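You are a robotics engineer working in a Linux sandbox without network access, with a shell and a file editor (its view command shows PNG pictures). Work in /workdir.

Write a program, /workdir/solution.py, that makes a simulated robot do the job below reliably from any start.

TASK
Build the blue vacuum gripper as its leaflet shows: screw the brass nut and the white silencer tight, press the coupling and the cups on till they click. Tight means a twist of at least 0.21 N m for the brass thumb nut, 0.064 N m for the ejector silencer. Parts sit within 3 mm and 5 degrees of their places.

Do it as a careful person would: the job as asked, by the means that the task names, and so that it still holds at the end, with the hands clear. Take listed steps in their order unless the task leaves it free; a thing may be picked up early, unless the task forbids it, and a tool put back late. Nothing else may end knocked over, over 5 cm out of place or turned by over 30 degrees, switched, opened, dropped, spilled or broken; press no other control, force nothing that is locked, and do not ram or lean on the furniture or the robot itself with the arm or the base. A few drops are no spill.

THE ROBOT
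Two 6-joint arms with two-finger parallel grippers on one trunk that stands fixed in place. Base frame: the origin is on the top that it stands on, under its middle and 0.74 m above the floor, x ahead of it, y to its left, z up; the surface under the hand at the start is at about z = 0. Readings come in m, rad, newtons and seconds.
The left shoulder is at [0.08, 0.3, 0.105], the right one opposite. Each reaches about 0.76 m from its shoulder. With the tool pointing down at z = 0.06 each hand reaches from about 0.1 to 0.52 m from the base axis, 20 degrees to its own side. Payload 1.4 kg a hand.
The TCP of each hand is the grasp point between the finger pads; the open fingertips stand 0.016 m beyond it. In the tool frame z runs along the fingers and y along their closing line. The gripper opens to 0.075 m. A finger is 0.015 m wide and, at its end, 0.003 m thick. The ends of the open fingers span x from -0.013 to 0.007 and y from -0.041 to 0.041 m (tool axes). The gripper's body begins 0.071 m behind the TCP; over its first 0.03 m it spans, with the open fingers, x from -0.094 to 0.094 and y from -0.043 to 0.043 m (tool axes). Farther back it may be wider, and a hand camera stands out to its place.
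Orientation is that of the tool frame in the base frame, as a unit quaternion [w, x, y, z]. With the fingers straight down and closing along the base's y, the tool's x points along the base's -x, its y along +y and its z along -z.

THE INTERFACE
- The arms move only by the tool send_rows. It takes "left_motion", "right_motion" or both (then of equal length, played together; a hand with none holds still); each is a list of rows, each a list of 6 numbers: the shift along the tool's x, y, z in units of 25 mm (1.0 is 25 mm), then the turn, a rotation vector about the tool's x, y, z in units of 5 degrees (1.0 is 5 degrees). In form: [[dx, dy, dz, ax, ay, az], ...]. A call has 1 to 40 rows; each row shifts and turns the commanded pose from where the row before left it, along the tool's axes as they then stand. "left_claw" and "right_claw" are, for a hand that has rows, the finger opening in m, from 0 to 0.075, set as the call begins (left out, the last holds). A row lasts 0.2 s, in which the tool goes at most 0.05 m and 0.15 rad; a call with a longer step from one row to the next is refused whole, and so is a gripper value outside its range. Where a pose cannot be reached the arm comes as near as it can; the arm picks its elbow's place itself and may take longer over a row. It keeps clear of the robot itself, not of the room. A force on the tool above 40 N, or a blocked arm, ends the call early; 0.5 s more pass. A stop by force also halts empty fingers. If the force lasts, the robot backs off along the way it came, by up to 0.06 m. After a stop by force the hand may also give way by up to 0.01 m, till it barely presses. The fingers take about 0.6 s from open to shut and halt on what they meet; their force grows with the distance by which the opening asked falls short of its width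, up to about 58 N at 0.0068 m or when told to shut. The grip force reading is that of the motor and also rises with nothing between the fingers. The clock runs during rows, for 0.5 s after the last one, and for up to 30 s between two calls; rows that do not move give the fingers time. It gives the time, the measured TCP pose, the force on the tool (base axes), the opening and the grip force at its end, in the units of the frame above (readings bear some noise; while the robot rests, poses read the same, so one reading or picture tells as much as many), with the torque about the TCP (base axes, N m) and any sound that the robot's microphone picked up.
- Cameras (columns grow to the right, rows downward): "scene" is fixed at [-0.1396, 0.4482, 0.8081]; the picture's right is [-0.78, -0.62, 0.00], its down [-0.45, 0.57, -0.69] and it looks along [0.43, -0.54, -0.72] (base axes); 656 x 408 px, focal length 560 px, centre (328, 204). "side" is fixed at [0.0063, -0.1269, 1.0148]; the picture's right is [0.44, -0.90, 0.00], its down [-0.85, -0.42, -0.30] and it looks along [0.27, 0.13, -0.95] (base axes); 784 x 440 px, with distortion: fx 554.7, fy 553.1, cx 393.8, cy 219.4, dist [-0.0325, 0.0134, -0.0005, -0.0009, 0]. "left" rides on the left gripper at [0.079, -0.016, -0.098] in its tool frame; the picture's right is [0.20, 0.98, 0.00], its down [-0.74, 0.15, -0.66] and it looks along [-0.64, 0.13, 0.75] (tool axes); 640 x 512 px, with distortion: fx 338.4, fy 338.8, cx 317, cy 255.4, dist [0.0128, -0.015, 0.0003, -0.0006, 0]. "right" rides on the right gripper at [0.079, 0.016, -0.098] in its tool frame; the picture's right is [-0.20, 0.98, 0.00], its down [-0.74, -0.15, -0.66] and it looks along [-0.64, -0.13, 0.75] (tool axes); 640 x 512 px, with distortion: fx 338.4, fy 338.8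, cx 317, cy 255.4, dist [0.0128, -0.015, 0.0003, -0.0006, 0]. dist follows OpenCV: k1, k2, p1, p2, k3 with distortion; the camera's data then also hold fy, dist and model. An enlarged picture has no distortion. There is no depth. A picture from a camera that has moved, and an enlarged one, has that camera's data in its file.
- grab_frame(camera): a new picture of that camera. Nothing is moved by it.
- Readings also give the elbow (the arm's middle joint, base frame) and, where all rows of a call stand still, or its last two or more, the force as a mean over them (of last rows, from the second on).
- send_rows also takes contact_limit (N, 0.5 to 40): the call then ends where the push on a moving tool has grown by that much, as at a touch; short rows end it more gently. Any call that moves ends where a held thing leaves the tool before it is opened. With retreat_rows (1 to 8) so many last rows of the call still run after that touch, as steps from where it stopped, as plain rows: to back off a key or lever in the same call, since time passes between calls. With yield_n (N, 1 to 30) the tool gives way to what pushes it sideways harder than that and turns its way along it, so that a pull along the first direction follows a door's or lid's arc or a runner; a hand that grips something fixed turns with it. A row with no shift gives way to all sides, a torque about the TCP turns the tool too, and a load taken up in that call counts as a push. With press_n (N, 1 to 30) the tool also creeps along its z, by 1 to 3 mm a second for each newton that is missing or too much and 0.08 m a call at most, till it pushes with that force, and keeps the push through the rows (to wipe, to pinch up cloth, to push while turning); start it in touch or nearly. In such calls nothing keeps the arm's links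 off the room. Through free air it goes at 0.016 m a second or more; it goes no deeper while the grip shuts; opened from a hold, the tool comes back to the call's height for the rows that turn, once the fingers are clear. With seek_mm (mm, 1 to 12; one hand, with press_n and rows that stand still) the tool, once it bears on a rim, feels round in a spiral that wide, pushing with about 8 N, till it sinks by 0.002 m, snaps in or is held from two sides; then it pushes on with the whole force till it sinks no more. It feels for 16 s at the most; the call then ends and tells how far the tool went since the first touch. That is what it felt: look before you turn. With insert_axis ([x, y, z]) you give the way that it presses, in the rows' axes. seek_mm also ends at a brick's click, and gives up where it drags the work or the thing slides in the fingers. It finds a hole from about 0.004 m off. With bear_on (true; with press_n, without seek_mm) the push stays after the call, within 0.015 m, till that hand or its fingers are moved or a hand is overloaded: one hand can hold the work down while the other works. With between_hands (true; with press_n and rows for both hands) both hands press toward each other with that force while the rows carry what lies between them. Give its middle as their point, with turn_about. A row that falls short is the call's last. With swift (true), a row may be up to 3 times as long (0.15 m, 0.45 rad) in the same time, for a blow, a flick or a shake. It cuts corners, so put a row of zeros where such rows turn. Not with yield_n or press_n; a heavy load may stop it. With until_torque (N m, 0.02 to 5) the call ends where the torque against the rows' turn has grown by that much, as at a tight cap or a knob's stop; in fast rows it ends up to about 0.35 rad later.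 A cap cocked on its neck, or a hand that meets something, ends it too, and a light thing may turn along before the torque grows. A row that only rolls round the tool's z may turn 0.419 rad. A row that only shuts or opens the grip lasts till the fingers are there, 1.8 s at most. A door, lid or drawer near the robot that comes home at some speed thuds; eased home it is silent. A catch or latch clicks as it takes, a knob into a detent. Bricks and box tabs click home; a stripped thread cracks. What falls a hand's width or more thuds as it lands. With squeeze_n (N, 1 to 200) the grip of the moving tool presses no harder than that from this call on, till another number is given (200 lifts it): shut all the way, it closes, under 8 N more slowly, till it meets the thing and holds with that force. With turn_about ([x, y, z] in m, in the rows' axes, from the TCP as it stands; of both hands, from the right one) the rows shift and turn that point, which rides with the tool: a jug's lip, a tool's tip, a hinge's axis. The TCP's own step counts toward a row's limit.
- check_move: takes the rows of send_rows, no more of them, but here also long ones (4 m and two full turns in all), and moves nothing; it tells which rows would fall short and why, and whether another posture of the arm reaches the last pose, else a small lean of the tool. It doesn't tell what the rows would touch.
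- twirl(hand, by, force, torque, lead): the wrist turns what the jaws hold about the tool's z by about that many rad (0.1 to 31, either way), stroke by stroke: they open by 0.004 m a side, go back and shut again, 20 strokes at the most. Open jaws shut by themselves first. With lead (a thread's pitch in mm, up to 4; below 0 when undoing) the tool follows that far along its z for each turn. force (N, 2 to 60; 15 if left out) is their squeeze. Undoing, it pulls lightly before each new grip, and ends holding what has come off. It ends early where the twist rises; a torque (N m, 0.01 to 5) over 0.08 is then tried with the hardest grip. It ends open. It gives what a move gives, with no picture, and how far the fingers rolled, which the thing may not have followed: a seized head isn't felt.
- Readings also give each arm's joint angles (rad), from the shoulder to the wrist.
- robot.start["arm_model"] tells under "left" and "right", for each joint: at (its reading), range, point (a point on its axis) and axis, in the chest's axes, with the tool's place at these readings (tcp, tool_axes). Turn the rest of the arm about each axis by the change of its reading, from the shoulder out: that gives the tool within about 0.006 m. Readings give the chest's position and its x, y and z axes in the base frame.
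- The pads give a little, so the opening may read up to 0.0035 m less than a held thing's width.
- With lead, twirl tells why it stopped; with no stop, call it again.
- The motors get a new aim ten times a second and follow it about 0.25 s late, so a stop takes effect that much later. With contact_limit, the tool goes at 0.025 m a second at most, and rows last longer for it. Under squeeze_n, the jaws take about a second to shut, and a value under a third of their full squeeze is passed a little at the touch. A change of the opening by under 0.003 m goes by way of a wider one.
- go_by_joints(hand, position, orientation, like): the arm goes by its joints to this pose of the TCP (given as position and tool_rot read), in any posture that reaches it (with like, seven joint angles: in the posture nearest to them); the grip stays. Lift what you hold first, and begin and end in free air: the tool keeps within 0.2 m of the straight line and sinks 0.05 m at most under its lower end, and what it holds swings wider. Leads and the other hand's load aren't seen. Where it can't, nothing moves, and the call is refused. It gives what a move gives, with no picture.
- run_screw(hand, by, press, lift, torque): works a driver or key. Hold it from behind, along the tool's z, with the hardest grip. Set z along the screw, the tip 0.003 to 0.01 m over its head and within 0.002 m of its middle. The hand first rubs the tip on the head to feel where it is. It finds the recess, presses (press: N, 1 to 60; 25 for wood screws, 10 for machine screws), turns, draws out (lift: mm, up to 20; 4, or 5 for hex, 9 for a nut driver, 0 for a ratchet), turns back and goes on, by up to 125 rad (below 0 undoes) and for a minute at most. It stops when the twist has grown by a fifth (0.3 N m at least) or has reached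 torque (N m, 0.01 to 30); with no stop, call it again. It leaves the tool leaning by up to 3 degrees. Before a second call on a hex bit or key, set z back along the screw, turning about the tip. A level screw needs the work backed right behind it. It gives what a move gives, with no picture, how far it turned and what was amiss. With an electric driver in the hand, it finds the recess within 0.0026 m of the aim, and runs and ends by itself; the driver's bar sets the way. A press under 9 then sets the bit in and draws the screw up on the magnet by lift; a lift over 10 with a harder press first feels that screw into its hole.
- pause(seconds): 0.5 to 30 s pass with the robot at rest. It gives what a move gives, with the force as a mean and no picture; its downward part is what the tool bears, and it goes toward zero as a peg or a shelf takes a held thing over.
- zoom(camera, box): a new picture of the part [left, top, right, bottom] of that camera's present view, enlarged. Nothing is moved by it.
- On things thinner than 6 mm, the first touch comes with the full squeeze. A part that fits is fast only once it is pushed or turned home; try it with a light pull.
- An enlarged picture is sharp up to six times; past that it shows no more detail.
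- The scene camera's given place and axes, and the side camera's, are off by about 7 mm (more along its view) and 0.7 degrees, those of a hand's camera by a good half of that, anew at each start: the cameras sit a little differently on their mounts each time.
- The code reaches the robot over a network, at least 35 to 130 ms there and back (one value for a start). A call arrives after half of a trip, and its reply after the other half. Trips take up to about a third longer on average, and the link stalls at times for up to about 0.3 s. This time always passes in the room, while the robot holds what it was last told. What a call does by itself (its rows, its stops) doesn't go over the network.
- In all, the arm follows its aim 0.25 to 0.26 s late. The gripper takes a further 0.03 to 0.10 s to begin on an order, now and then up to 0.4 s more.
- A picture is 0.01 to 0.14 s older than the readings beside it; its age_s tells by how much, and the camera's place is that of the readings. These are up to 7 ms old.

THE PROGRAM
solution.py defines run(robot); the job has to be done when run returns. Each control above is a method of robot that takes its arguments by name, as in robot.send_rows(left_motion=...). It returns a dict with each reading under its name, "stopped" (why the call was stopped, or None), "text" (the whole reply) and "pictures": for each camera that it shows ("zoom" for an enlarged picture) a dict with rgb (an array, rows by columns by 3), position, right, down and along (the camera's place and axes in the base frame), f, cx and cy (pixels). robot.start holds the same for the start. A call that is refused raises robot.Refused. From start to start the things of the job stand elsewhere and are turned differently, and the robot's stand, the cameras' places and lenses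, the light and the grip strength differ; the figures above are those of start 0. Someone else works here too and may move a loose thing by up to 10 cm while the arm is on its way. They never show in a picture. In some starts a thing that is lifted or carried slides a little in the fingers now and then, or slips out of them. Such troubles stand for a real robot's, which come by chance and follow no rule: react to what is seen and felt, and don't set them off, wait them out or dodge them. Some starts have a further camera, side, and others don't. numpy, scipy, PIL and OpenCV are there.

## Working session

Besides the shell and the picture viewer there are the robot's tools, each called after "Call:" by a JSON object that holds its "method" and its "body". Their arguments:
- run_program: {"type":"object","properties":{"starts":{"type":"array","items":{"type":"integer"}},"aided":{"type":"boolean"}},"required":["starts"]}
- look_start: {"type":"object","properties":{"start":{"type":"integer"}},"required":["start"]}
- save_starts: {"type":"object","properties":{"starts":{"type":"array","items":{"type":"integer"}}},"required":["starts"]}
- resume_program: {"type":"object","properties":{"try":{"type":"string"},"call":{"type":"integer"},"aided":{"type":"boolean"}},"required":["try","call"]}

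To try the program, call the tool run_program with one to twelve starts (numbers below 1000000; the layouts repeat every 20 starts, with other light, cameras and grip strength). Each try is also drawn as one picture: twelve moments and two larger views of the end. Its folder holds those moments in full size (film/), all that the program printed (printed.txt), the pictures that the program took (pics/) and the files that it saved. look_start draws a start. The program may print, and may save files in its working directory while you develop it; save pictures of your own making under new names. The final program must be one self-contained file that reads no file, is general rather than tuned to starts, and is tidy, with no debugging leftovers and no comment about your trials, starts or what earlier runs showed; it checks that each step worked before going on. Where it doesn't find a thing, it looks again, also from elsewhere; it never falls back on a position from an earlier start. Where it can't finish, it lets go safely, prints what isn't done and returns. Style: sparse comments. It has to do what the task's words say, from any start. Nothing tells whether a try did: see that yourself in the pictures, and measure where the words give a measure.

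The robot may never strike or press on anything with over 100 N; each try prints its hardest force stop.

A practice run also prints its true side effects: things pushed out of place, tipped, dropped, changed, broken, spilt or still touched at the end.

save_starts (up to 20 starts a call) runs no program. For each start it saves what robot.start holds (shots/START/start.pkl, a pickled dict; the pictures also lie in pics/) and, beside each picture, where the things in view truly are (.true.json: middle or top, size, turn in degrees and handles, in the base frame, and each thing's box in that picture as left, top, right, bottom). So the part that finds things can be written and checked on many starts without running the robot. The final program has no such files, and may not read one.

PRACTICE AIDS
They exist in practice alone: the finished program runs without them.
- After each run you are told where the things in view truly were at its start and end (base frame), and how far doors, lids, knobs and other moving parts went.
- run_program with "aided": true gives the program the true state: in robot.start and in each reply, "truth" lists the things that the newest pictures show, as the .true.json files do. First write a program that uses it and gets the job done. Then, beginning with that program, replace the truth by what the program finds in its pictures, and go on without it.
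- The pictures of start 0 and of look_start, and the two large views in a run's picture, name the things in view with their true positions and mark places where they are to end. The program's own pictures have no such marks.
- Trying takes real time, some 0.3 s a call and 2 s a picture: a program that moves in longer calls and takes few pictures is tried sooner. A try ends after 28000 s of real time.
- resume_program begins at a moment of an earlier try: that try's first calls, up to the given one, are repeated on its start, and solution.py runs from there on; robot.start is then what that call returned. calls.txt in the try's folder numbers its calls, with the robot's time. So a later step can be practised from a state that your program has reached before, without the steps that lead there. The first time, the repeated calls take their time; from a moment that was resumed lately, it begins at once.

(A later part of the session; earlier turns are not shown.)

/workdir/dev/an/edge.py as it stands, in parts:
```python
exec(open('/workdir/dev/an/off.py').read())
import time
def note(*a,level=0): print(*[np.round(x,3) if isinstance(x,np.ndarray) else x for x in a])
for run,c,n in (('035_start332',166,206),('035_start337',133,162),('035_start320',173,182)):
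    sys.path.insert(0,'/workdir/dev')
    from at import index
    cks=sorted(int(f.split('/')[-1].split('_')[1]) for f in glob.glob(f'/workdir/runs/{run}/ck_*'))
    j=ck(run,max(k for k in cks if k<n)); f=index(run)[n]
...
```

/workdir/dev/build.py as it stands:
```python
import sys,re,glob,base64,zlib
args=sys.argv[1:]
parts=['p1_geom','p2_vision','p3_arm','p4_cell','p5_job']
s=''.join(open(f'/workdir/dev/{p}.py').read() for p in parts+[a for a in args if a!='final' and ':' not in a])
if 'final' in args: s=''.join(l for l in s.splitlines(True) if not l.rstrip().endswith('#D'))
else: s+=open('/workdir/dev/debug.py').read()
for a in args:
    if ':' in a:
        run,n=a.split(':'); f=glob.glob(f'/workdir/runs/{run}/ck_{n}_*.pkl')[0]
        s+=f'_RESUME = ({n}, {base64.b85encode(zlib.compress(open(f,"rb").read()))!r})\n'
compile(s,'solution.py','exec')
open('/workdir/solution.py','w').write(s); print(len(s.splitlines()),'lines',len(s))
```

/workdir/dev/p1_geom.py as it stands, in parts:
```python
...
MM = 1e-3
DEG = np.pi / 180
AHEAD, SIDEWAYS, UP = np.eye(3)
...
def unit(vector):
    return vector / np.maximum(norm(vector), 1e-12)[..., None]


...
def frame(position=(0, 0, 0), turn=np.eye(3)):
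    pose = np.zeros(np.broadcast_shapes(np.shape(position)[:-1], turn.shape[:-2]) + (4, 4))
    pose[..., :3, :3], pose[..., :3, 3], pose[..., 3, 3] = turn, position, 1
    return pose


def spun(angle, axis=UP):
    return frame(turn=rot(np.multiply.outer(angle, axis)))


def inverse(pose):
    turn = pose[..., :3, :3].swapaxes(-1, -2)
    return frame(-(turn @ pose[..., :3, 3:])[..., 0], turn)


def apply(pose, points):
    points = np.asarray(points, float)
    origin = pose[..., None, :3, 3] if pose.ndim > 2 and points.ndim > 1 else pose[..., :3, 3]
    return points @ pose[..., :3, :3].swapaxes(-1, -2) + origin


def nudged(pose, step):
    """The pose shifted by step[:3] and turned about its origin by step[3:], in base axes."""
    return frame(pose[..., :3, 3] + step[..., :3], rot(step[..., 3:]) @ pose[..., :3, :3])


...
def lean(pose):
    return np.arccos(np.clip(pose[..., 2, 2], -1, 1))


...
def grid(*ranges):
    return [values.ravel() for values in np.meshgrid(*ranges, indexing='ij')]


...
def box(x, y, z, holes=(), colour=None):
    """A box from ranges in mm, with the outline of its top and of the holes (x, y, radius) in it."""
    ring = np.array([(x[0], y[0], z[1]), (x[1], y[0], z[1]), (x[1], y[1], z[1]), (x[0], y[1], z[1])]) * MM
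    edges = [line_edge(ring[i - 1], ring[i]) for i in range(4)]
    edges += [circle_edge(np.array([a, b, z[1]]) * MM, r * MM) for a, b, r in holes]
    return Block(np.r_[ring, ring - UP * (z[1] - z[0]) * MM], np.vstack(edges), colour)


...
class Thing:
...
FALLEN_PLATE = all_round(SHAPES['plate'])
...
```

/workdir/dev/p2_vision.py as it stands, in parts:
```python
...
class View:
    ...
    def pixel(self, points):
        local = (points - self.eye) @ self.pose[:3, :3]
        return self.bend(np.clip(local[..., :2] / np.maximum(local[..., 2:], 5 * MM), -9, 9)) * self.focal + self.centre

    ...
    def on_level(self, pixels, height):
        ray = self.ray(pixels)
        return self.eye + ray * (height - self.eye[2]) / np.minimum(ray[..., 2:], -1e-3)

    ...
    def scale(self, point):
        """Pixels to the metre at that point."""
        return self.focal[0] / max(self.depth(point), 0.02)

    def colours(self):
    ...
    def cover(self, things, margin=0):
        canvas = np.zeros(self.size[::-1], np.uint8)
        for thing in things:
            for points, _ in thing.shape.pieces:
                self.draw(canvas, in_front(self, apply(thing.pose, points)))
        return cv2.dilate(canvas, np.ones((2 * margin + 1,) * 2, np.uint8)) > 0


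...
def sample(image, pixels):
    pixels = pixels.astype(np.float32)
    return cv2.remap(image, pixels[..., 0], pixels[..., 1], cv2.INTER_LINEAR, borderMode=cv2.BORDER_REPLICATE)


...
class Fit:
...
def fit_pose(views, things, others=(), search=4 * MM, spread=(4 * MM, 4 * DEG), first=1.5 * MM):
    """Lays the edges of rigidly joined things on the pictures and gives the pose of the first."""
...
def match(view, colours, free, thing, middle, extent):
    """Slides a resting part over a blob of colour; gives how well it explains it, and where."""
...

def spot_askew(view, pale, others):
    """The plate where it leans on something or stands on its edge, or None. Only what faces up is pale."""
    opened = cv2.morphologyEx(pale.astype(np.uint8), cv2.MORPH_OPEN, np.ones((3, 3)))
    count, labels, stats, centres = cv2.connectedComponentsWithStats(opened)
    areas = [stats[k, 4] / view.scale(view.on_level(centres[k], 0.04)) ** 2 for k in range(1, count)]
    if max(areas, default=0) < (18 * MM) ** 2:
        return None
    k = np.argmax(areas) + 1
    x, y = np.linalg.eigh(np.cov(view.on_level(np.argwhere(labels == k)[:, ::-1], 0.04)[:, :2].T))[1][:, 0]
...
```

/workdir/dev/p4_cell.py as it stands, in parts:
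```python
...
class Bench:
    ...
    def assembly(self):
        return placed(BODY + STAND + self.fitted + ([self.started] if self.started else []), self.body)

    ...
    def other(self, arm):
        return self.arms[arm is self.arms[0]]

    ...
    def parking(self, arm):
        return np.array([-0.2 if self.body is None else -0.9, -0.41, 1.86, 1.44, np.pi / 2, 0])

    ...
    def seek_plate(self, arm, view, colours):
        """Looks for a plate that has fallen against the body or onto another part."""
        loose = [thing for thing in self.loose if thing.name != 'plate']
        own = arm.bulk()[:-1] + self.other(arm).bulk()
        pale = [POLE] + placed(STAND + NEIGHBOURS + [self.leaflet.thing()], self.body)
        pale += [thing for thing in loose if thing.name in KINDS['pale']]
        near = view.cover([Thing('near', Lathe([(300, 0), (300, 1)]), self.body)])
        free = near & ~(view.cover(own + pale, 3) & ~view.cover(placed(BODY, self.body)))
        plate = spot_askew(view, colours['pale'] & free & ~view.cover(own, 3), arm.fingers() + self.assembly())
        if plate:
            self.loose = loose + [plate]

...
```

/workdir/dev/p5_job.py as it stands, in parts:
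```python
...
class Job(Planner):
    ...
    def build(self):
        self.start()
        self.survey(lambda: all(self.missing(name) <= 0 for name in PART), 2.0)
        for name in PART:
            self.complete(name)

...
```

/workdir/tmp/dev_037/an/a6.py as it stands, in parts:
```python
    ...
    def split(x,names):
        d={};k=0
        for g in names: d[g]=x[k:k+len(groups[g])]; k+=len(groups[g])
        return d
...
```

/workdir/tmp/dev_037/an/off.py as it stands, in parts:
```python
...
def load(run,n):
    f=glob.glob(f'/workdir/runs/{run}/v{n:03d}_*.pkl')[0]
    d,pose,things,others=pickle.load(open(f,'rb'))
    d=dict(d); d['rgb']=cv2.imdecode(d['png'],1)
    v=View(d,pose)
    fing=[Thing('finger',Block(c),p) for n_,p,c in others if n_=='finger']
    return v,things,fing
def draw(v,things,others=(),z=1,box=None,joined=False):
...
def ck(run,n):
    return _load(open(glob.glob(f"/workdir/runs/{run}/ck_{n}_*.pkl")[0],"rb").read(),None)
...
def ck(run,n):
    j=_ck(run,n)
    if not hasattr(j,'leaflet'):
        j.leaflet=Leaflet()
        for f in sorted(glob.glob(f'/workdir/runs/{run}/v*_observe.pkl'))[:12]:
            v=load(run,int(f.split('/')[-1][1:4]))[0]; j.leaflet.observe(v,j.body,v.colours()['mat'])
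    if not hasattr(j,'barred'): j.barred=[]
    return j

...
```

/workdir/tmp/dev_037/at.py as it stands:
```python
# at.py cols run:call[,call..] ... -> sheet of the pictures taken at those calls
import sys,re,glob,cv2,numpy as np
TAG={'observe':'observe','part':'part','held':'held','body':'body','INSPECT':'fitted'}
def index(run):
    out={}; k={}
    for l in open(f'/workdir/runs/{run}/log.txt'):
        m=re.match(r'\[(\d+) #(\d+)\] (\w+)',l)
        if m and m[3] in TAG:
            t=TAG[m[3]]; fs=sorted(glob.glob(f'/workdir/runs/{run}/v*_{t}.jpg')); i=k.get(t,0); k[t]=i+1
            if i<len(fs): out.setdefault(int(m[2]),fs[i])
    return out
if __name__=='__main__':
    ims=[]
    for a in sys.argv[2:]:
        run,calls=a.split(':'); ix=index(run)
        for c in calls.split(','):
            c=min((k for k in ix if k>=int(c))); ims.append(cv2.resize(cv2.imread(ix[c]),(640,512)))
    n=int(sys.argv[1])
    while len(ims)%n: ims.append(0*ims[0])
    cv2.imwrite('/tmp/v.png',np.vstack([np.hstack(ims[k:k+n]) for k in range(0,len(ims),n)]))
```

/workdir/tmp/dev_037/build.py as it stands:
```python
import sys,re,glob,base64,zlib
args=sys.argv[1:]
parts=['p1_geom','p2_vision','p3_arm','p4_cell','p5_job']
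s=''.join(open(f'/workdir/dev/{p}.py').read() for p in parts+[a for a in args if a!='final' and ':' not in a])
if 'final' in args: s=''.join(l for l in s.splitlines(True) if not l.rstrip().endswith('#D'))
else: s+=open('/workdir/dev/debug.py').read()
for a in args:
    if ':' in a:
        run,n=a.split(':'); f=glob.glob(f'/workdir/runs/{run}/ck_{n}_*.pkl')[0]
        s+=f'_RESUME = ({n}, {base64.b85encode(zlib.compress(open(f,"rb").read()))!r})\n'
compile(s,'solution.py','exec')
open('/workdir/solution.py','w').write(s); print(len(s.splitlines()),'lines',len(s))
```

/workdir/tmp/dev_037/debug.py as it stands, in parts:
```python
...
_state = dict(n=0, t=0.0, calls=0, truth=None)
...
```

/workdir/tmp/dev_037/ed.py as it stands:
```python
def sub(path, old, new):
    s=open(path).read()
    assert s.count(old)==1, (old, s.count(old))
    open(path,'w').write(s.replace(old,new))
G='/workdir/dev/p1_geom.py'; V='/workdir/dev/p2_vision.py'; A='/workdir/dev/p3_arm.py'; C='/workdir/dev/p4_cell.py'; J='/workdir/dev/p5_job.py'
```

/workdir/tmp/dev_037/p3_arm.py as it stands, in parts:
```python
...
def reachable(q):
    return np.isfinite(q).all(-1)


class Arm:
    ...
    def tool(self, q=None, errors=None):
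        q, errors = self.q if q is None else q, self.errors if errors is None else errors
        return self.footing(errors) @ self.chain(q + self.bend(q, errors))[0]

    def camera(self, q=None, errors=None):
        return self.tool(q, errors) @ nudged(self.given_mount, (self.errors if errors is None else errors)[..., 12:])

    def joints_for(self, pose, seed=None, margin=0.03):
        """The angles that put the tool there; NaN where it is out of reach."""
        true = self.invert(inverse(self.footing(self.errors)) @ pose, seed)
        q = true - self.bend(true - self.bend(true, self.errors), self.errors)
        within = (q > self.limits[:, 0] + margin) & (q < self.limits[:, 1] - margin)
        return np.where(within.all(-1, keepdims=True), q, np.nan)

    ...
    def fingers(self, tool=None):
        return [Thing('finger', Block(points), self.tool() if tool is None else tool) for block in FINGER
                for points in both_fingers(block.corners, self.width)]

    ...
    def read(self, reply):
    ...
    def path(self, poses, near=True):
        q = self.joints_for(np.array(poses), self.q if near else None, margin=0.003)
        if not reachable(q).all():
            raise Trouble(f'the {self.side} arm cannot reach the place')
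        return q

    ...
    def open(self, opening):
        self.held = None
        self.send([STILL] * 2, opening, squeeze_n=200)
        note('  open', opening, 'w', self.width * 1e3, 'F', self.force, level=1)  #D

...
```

View /tmp/v.png

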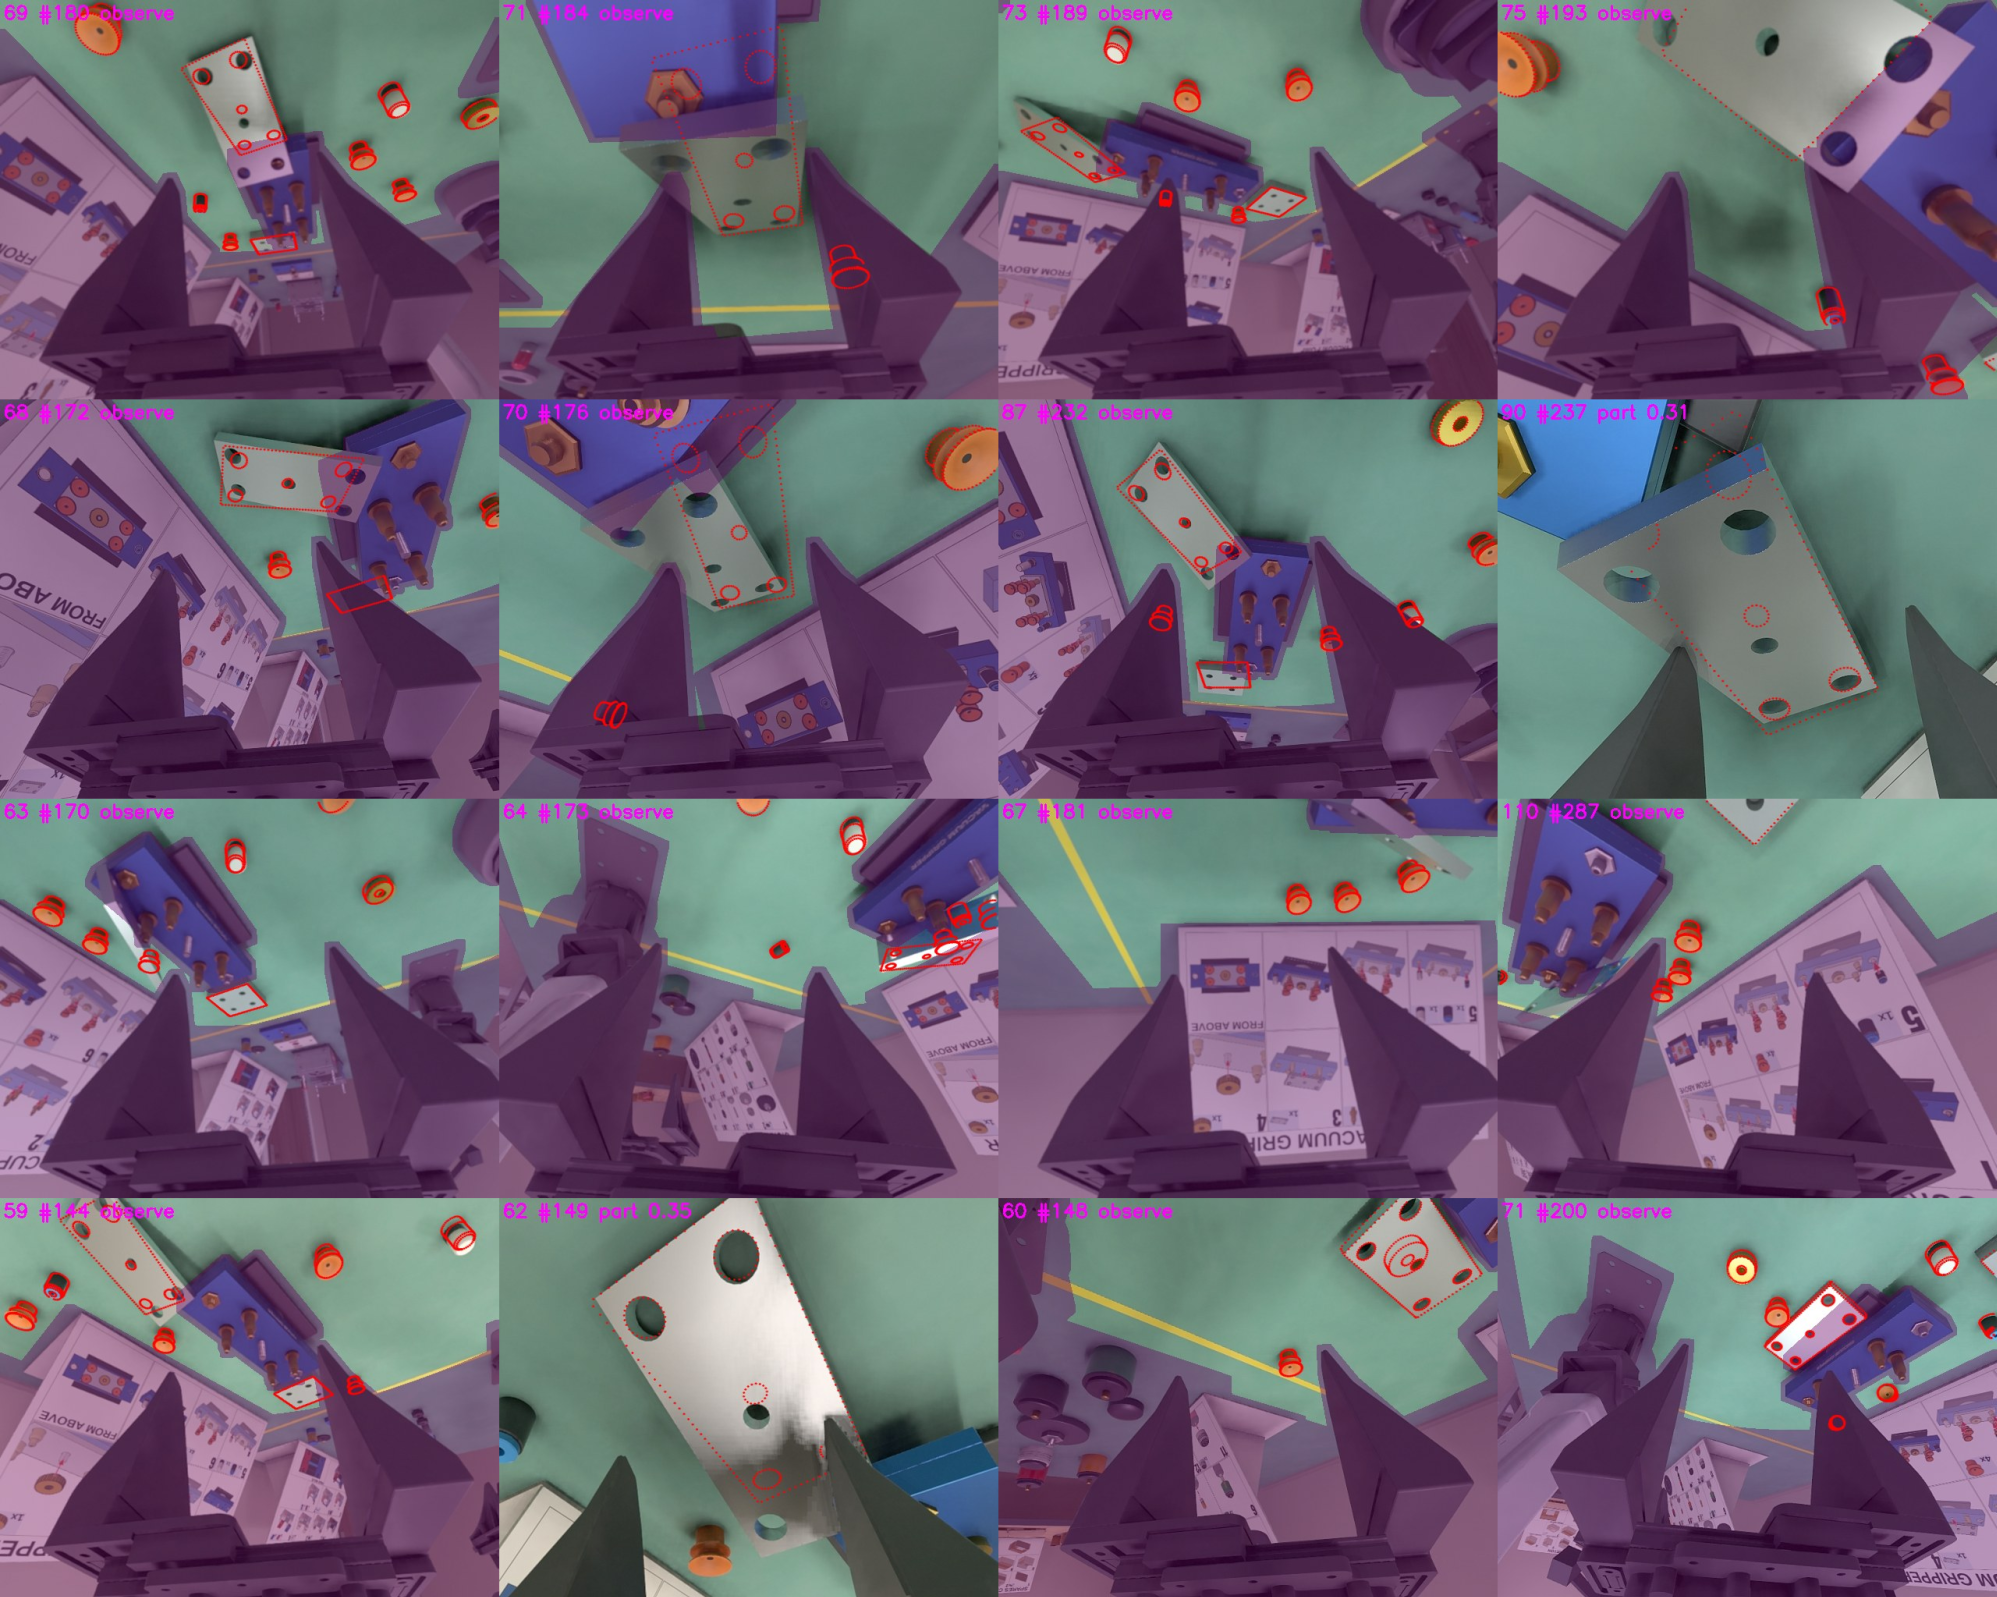

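```bash
cd /workdir && python dev/build.py && cat > dev/an/askew_cache.py <<'E'
exec(open('/workdir/dev/an/off.py').read())
import re,time
sys.path.insert(0,'/workdir/dev')
from at import index
def cases(runs,every=1):
    for run in runs:
        L=open(f'/workdir/runs/{run}/log.txt').read().split('\n')
        cks=sorted(int(f.split('/')[-1].split('_')[1]) for f in glob.glob(f'/workdir/runs/{run}/ck_*'))
        fs=sorted(glob.glob(f'/workdir/runs/{run}/v*_observe.pkl')); k=-1; n=0
        for prev,l in zip(['']+L,L):
            if 'DROP' in l: n=0
            m=re.match(r'\[\d+ #(\d+)\] observe (\w+)',l)
            if not m: continue
            k+=1
            if 'askew' not in prev: continue
            n+=1
            if n>8: continue
            c=int(m[1]); j=ck(run,max(x for x in cks if x<c))
            v=load(run,int(fs[k].split('/')[-1][1:4]))[0]
            arm=[a for a in j.arms if a.side==m[2]][0]
            q=arm.joints_for(v.pose@inverse(inverse(arm.tool())@arm.camera()),margin=-0.1)
            if not reachable(q): continue
            arm.motor,arm.drag,arm.width=q,np.zeros(6),0.073
            o=j.other(arm); o.motor=j.parking(o)
            j.loose=[t for t in j.loose if t.name!='plate']
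            yield run,c,j,arm,v
if __name__=='__main__':
    runs=[f.split('/')[-1] for f in sorted(glob.glob('/workdir/runs/038_*'))]+['035_start332','035_start337','035_start320']
    part=int(sys.argv[1]); out={}
    for run,c,j,arm,v in cases(runs[part::2]):
        _state['askew']=None; t=time.time()
        j.seek_plate(arm,v,v.colours()); fit=_state['askew']
        im=draw(v,[Thing('plate',FALLEN_PLATE,fit.pose)] if fit else [],arm.fingers()+j.assembly())
        if 'pale' in _state:
            im[cv2.morphologyEx(_state['pale'].astype(np.uint8),cv2.MORPH_GRADIENT,np.ones((2,2)))>0]=(0,255,255)
        s=fit.support if fit else 0
        cv2.putText(im,f'{run[-3:]} {c} {s:.2f}',(4,390),0,1,(255,0,255),2)
        out[run,c]=(s,time.time()-t,cv2.resize(im[:400],(400,250),interpolation=3))
    pickle.dump(out,open(f'/tmp/ask{part}.pkl','wb'))
E
cat > dev/an/askew_run.sh <<'E'
cd /workdir; export OMP_NUM_THREADS=1 OPENBLAS_NUM_THREADS=1
python dev/build.py >/dev/null; python dev/an/askew_cache.py 0 & python dev/an/askew_cache.py 1; wait
python - <<'P'
import pickle,numpy as np,cv2,itertools
o={**pickle.load(open('/tmp/ask0.pkl','rb')),**pickle.load(open('/tmp/ask1.pkl','rb'))}
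for r,g in itertools.groupby(sorted(o),key=lambda k:k[0]): print(r[-3:],' '.join(f'{c}:{int(o[r,c][0]*100)}' for _,c in g))
print(sum(v[0]>0.65 for v in o.values()),'of',len(o),'mean s',np.mean([v[1] for v in o.values()]).round(1))
ims=[o[k][2] for k in sorted(o) if o[k][0]<=0.65][:45]
while len(ims)%5: ims.append(0*ims[0])
cv2.imwrite('/tmp/v.png',np.vstack([np.hstack(ims[k:k+5]) for k in range(0,len(ims),5)]))
P
E
python - <<'E'
exec(open('/workdir/dev/ed.py').read())
s=open(V).read()
i=s.index('def spot_askew')
s=s[:i]+'''def face_poses(view, worth, start, size, dice):
    """Poses in which a face of the plate, of that size, best covers the pixels that are worth most."""
    inner = np.c_[np.array(grid(np.linspace(-0.45, 0.45, 4), np.linspace(-0.47, 0.47, 8))).T * size, np.zeros(32)]
    outer = box(*np.outer(size / MM / 2 + 3, [-1, 1]), (-1, 0)).lines[::3, :3]
    spread = np.array([0.025, 0.025, 0.015, 0.3, 0.3, 0.4])
    poses = frame(start) @ spun(np.arange(40) * np.pi / 40)
    for share in (1, 0.6, 0.4, 0.3, 0.2, 0.15, 0.1, 0.06):
        poses = np.concatenate(nudged(poses, dice.normal(size=(50, 40, 6)) * spread * share))
        inside, outside = (sample(worth, view.pixel(apply(poses, points))).mean(1) for points in (inner, outer))
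        poses = poses[np.argsort(outside - 1.5 * inside)[:40]]
    return poses[:3]


def spot_askew(view, pale, free, others, dice):
    """The plate where it leans on something or stands on its edge, or None. Only what faces up is pale."""
    opened = cv2.morphologyEx((pale & free).astype(np.uint8), cv2.MORPH_OPEN, np.ones((3, 3)))
    count, labels, stats, centres = cv2.connectedComponentsWithStats(opened)
    areas = [stats[k, 4] / view.scale(view.on_level(centres[k], 0.04)) ** 2 for k in range(1, count)]
    _state['pale'] = opened  #D
    if max(areas, default=0) < (18 * MM) ** 2:
        return None
    middle, worth = centres[np.argmax(areas) + 1], np.where(free, 2.0 * pale - 1, -0.2).astype(np.float32)
    worth[[0, -1]] = worth[:, [0, -1]] = -0.2
    worth = cv2.GaussianBlur(worth, (0, 0), 1.5)

    def fitted(pose):
        for first in np.array([8, 5, 2.5]) * MM:
            fit = fit_pose([view], [Thing('plate', FALLEN_PLATE, pose)], others, 0, (15 * MM, 12 * DEG), first)
            pose = fit.pose
        facing = abs(unit(view.eye - pose[:3, 3]) @ pose[:3, 2]) > 0.3  # edge on, any two lines would do
        return fit.support * (facing and fit.count > 90), pose

    width, length, height = np.ptp(FALLEN_PLATE.corners, axis=0)
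    guesses = list(face_poses(view, worth, view.on_level(middle, 0.03), np.array([width, length]), dice) @ frame(-UP * height))
    edge = face_poses(view, worth, view.on_level(middle, 0.06), np.array([height, length]), dice)[0]
    edge = edge @ spun(np.arctan2(edge[2, 0], edge[2, 2]), SIDEWAYS)
    guesses += list(edge @ spun(np.arange(50, 131, 20) * DEG, SIDEWAYS) @ frame([width / 2, 0, -height / 2]))
    fits = [fitted(pose) for pose in guesses]
    pose = max(fits, key=lambda fit: fit[0])[1]
    fits += [fitted(pose @ frame(SIDEWAYS * slide * MM)) for slide in (12, -12, 24, -24)]
    support, pose = max(fits, key=lambda fit: fit[0])
    note('askew', round(support, 2), len(fits), pose[:3, 3], round(lean(pose) / DEG))  #D
    _state['askew'] = Fit(pose, support, 0, 0) if support > 0.2 else None  #D
    return Thing('plate', FALLEN_PLATE, pose, 2.0) if support > 0.65 else None
'''
import shutil; shutil.copy(V,'/workdir/tmp/p2_moments.py')
open(V,'w').write(s)
sub(C,'''        plate = spot_askew(view, colours['pale'] & free & ~view.cover(own, 3), arm.fingers() + self.assembly())
''','''        plate = spot_askew(view, colours['pale'], free & ~view.cover(own, 3), arm.fingers() + self.assembly(), self.dice)
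''')
E
sh dev/an/askew_run.sh; echo old; for s in runs/038_*; do grep -E "DROP|askew" $s/log.txt | awk '/DROP/{n=0;next} {n++; if(n<=8){t++; h+=($4>0.65)}} END{printf "%d/%d ",h,t}'; done
```

```text
2177 lines 112017
320 177:0 186:76
332 173:0 175:0 180:61 184:0 186:33 188:45 193:0 198:0
337 165:0 208:46
340 136:80 170:0 173:0 181:0 183:0 218:0 220:0 223:0 230:0
341 133:98 148:95 150:53 152:96 156:86 158:96 160:98
342 144:98 148:92 152:95 159:94 177:96 202:81 204:81 214:0 222:36 231:36 236:0 238:87 242:0 298:89 309:0 311:0 392:84
344 174:99 197:55 200:0 203:52 205:56 207:36 213:0 215:32 217:0
345 168:62 170:0 172:99 176:98 179:97 183:98 186:98 188:97 232:97 236:94 240:92 244:96 249:99 268:64 273:96 279:0
346 138:79 155:80 159:0 162:51 180:74 184:89 187:84 189:85 193:98 196:0 198:0 206:0
347 134:94 152:98 171:97
352 153:88 157:44 178:38 180:0 182:0 186:46 200:94 204:95 208:95 211:46 321:82
46 of 96 mean s 1.4
old
1/9 7/7 3/17 7/9 2/16 2/12 3/3 2/11 
```

View /tmp/v.png

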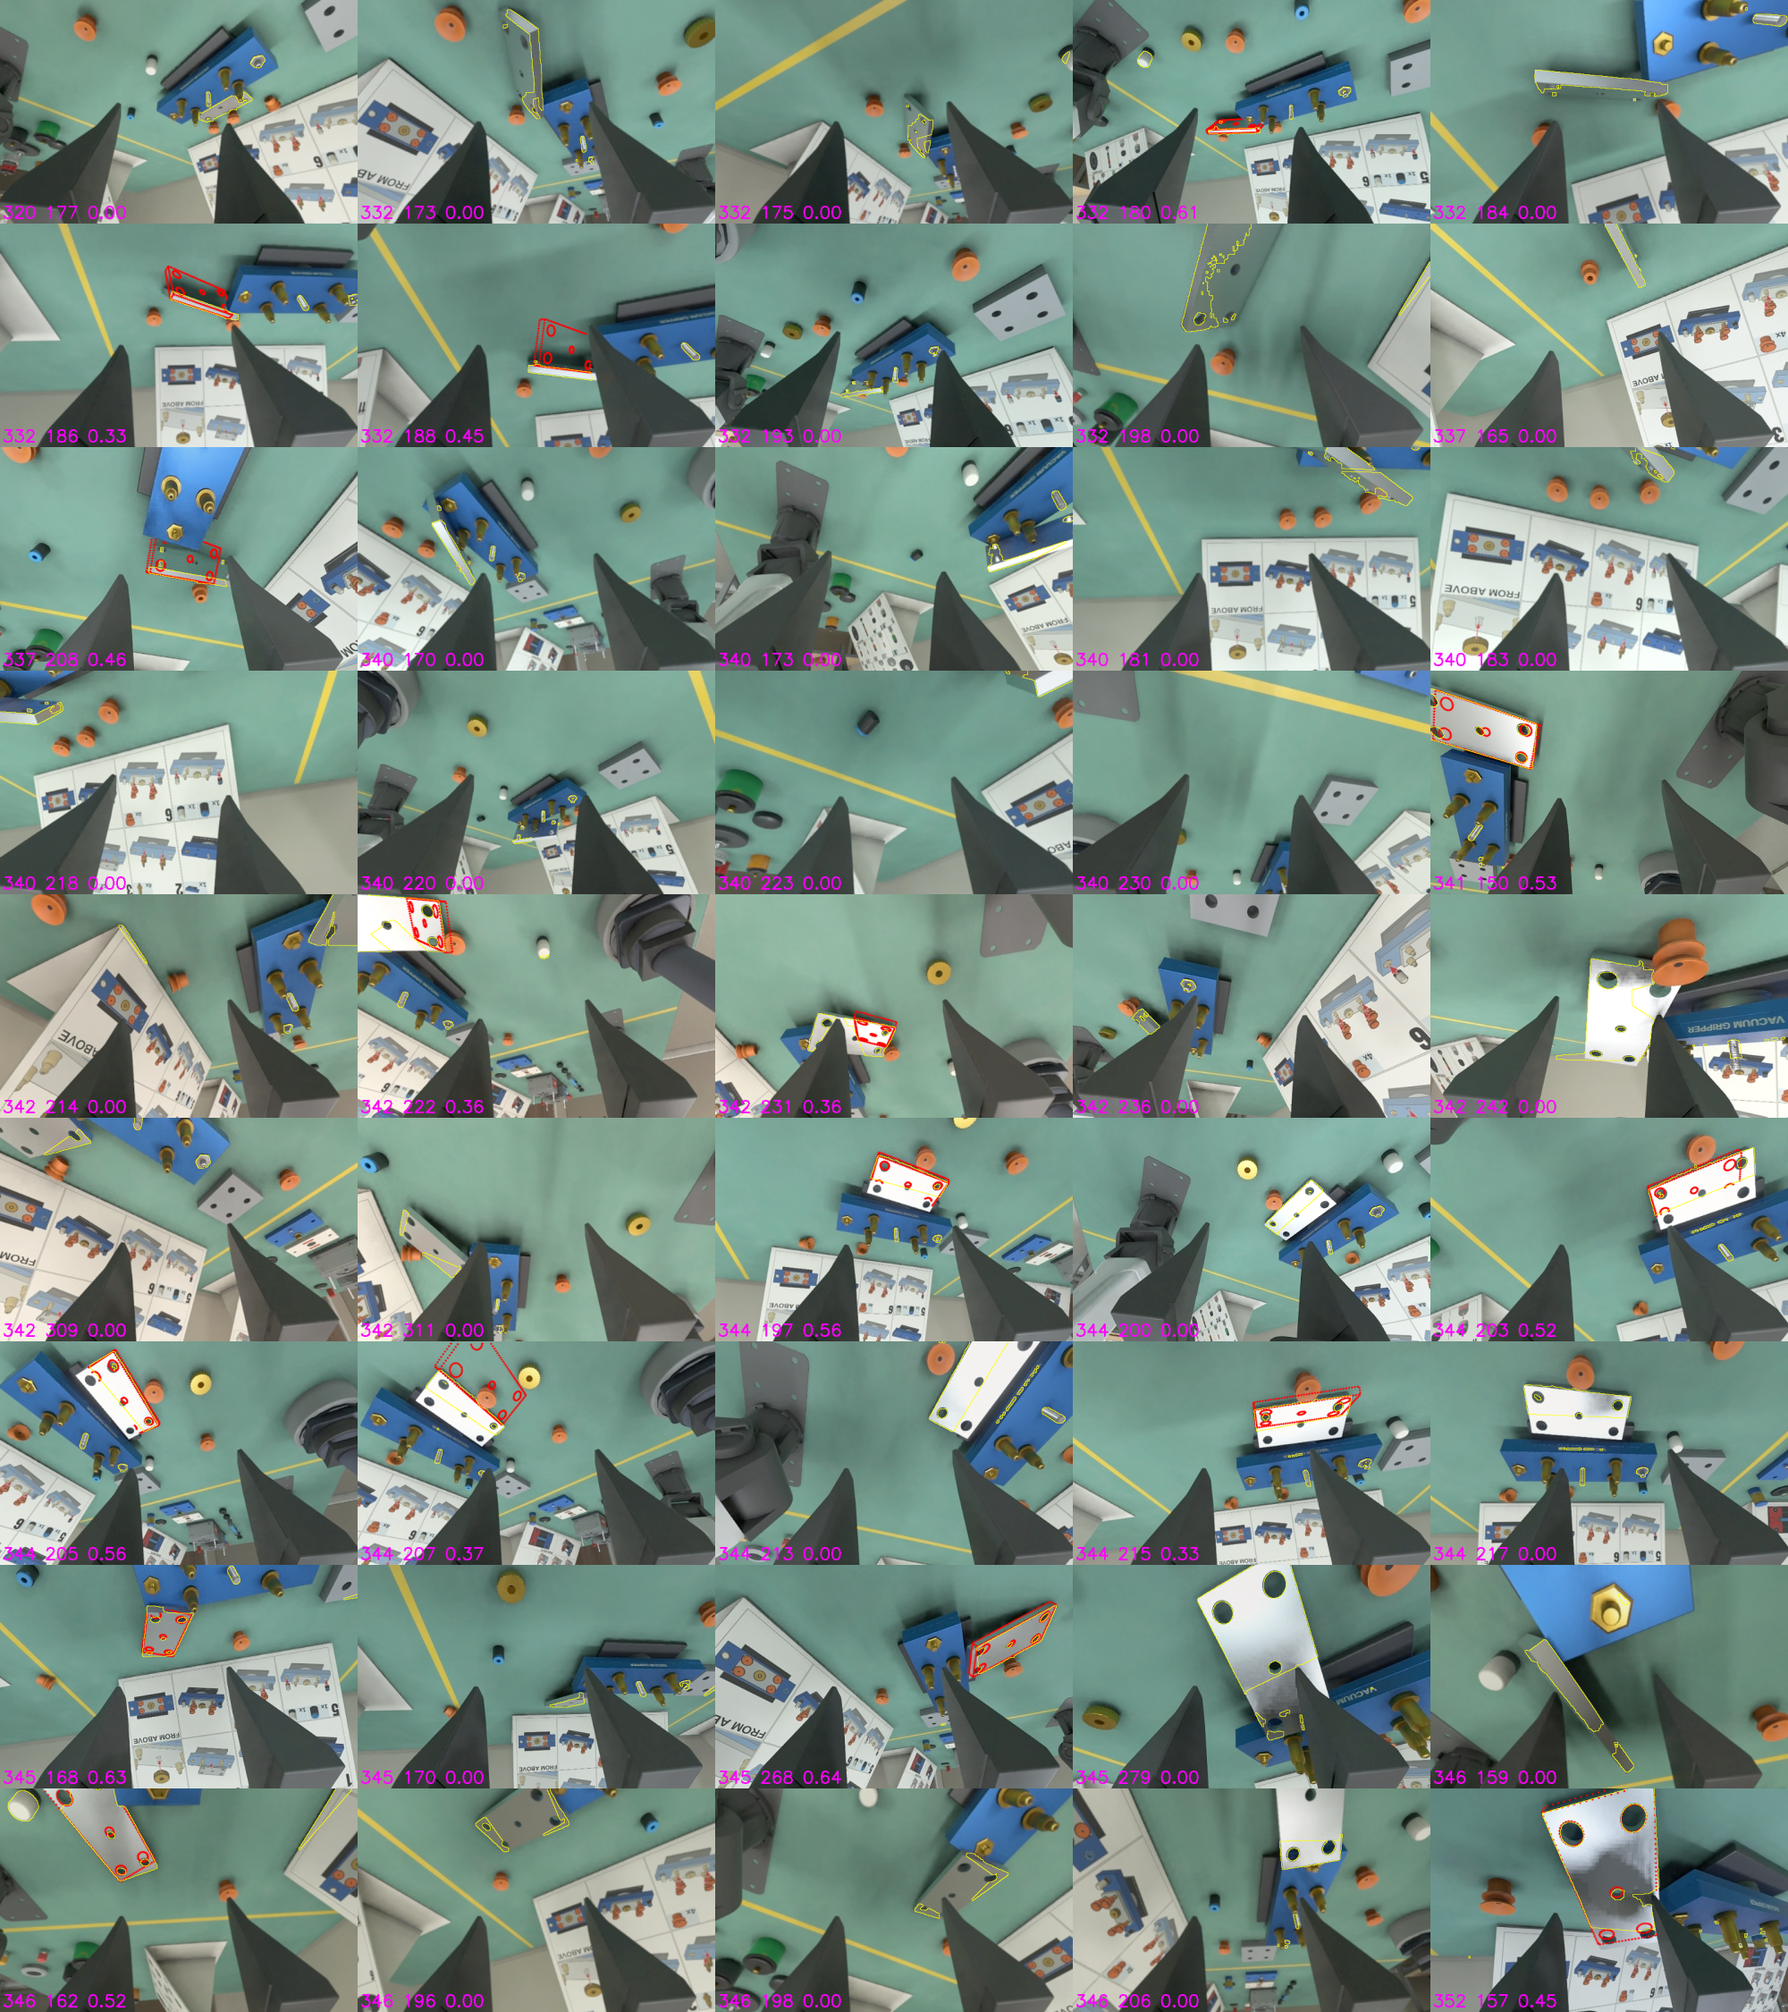

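```bash
cd /workdir && ls && ls dev dev/an tmp && wc -l dev/*.py && diff -rq dev tmp/dev_037 | head -20
```

```text
dev
pics
runs
shots
solution.py
start0
tmp
dev:
an
at.py
build.py
cam0.py
dbg.py
debug.py
e1.py
e2.py
e3.py
e4.py
ed.py
fit0.py
kin0.py
p1_geom.py
p2_vision.py
p3_arm.py
p4_cell.py
p5_job.py
pick.py
sheet.py
x1.py
x2.py
x3.py
x4.py
x5.py
x6.py
x7.py

dev/an:
a2.py
a3.py
a4.py
a5.py
a6.py
a7.py
askew.py
askew_cache.py
askew_run.sh
bodyfits1.pkl
bodyfits7.pkl
edge.py
heldtest.py
idx.py
joint.py
lay.py
load.py
mounts.pkl
moved.py
off.py
pecks.py
plates.py
seg.sh
stir.py
sum.sh
sup.py

tmp:
a.png
b.png
dev_016
dev_017
dev_023
dev_030
dev_031
dev_033
dev_037
p2_moments.py
sheet_scene_0.png
sheet_scene_12.png
sheet_scene_18.png
sheet_scene_6.png
sheet_side_0.png
sheet_side_12.png
sheet_side_18.png
sheet_side_6.png
sol_021.py
sol_026.py
sol_030.py
sol_031.py
sol_033.py
sol_037.py
t.py
t2.py
t3.py
t4.py
t5.py
t6.py
t7.py
    20 dev/at.py
    12 dev/build.py
    19 dev/cam0.py
     8 dev/dbg.py
    66 dev/debug.py
    24 dev/e1.py
    29 dev/e2.py
    15 dev/e3.py
    45 dev/e4.py
     5 dev/ed.py
    43 dev/fit0.py
    50 dev/kin0.py
   319 dev/p1_geom.py
   362 dev/p2_vision.py
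   366 dev/p3_arm.py
   357 dev/p4_cell.py
   720 dev/p5_job.py
    12 dev/pick.py
    12 dev/sheet.py
    27 dev/x1.py
    32 dev/x2.py
    44 dev/x3.py
    32 dev/x4.py
    48 dev/x5.py
    24 dev/x6.py
    37 dev/x7.py
  2728 total
Only in dev/an: askew.py
Only in dev/an: askew_cache.py
Only in dev/an: askew_run.sh
Only in dev/an: edge.py
Files dev/p1_geom.py and tmp/dev_037/p1_geom.py differ
Files dev/p2_vision.py and tmp/dev_037/p2_vision.py differ
Files dev/p4_cell.py and tmp/dev_037/p4_cell.py differ
Files dev/p5_job.py and tmp/dev_037/p5_job.py differ
Only in dev: x7.py
```

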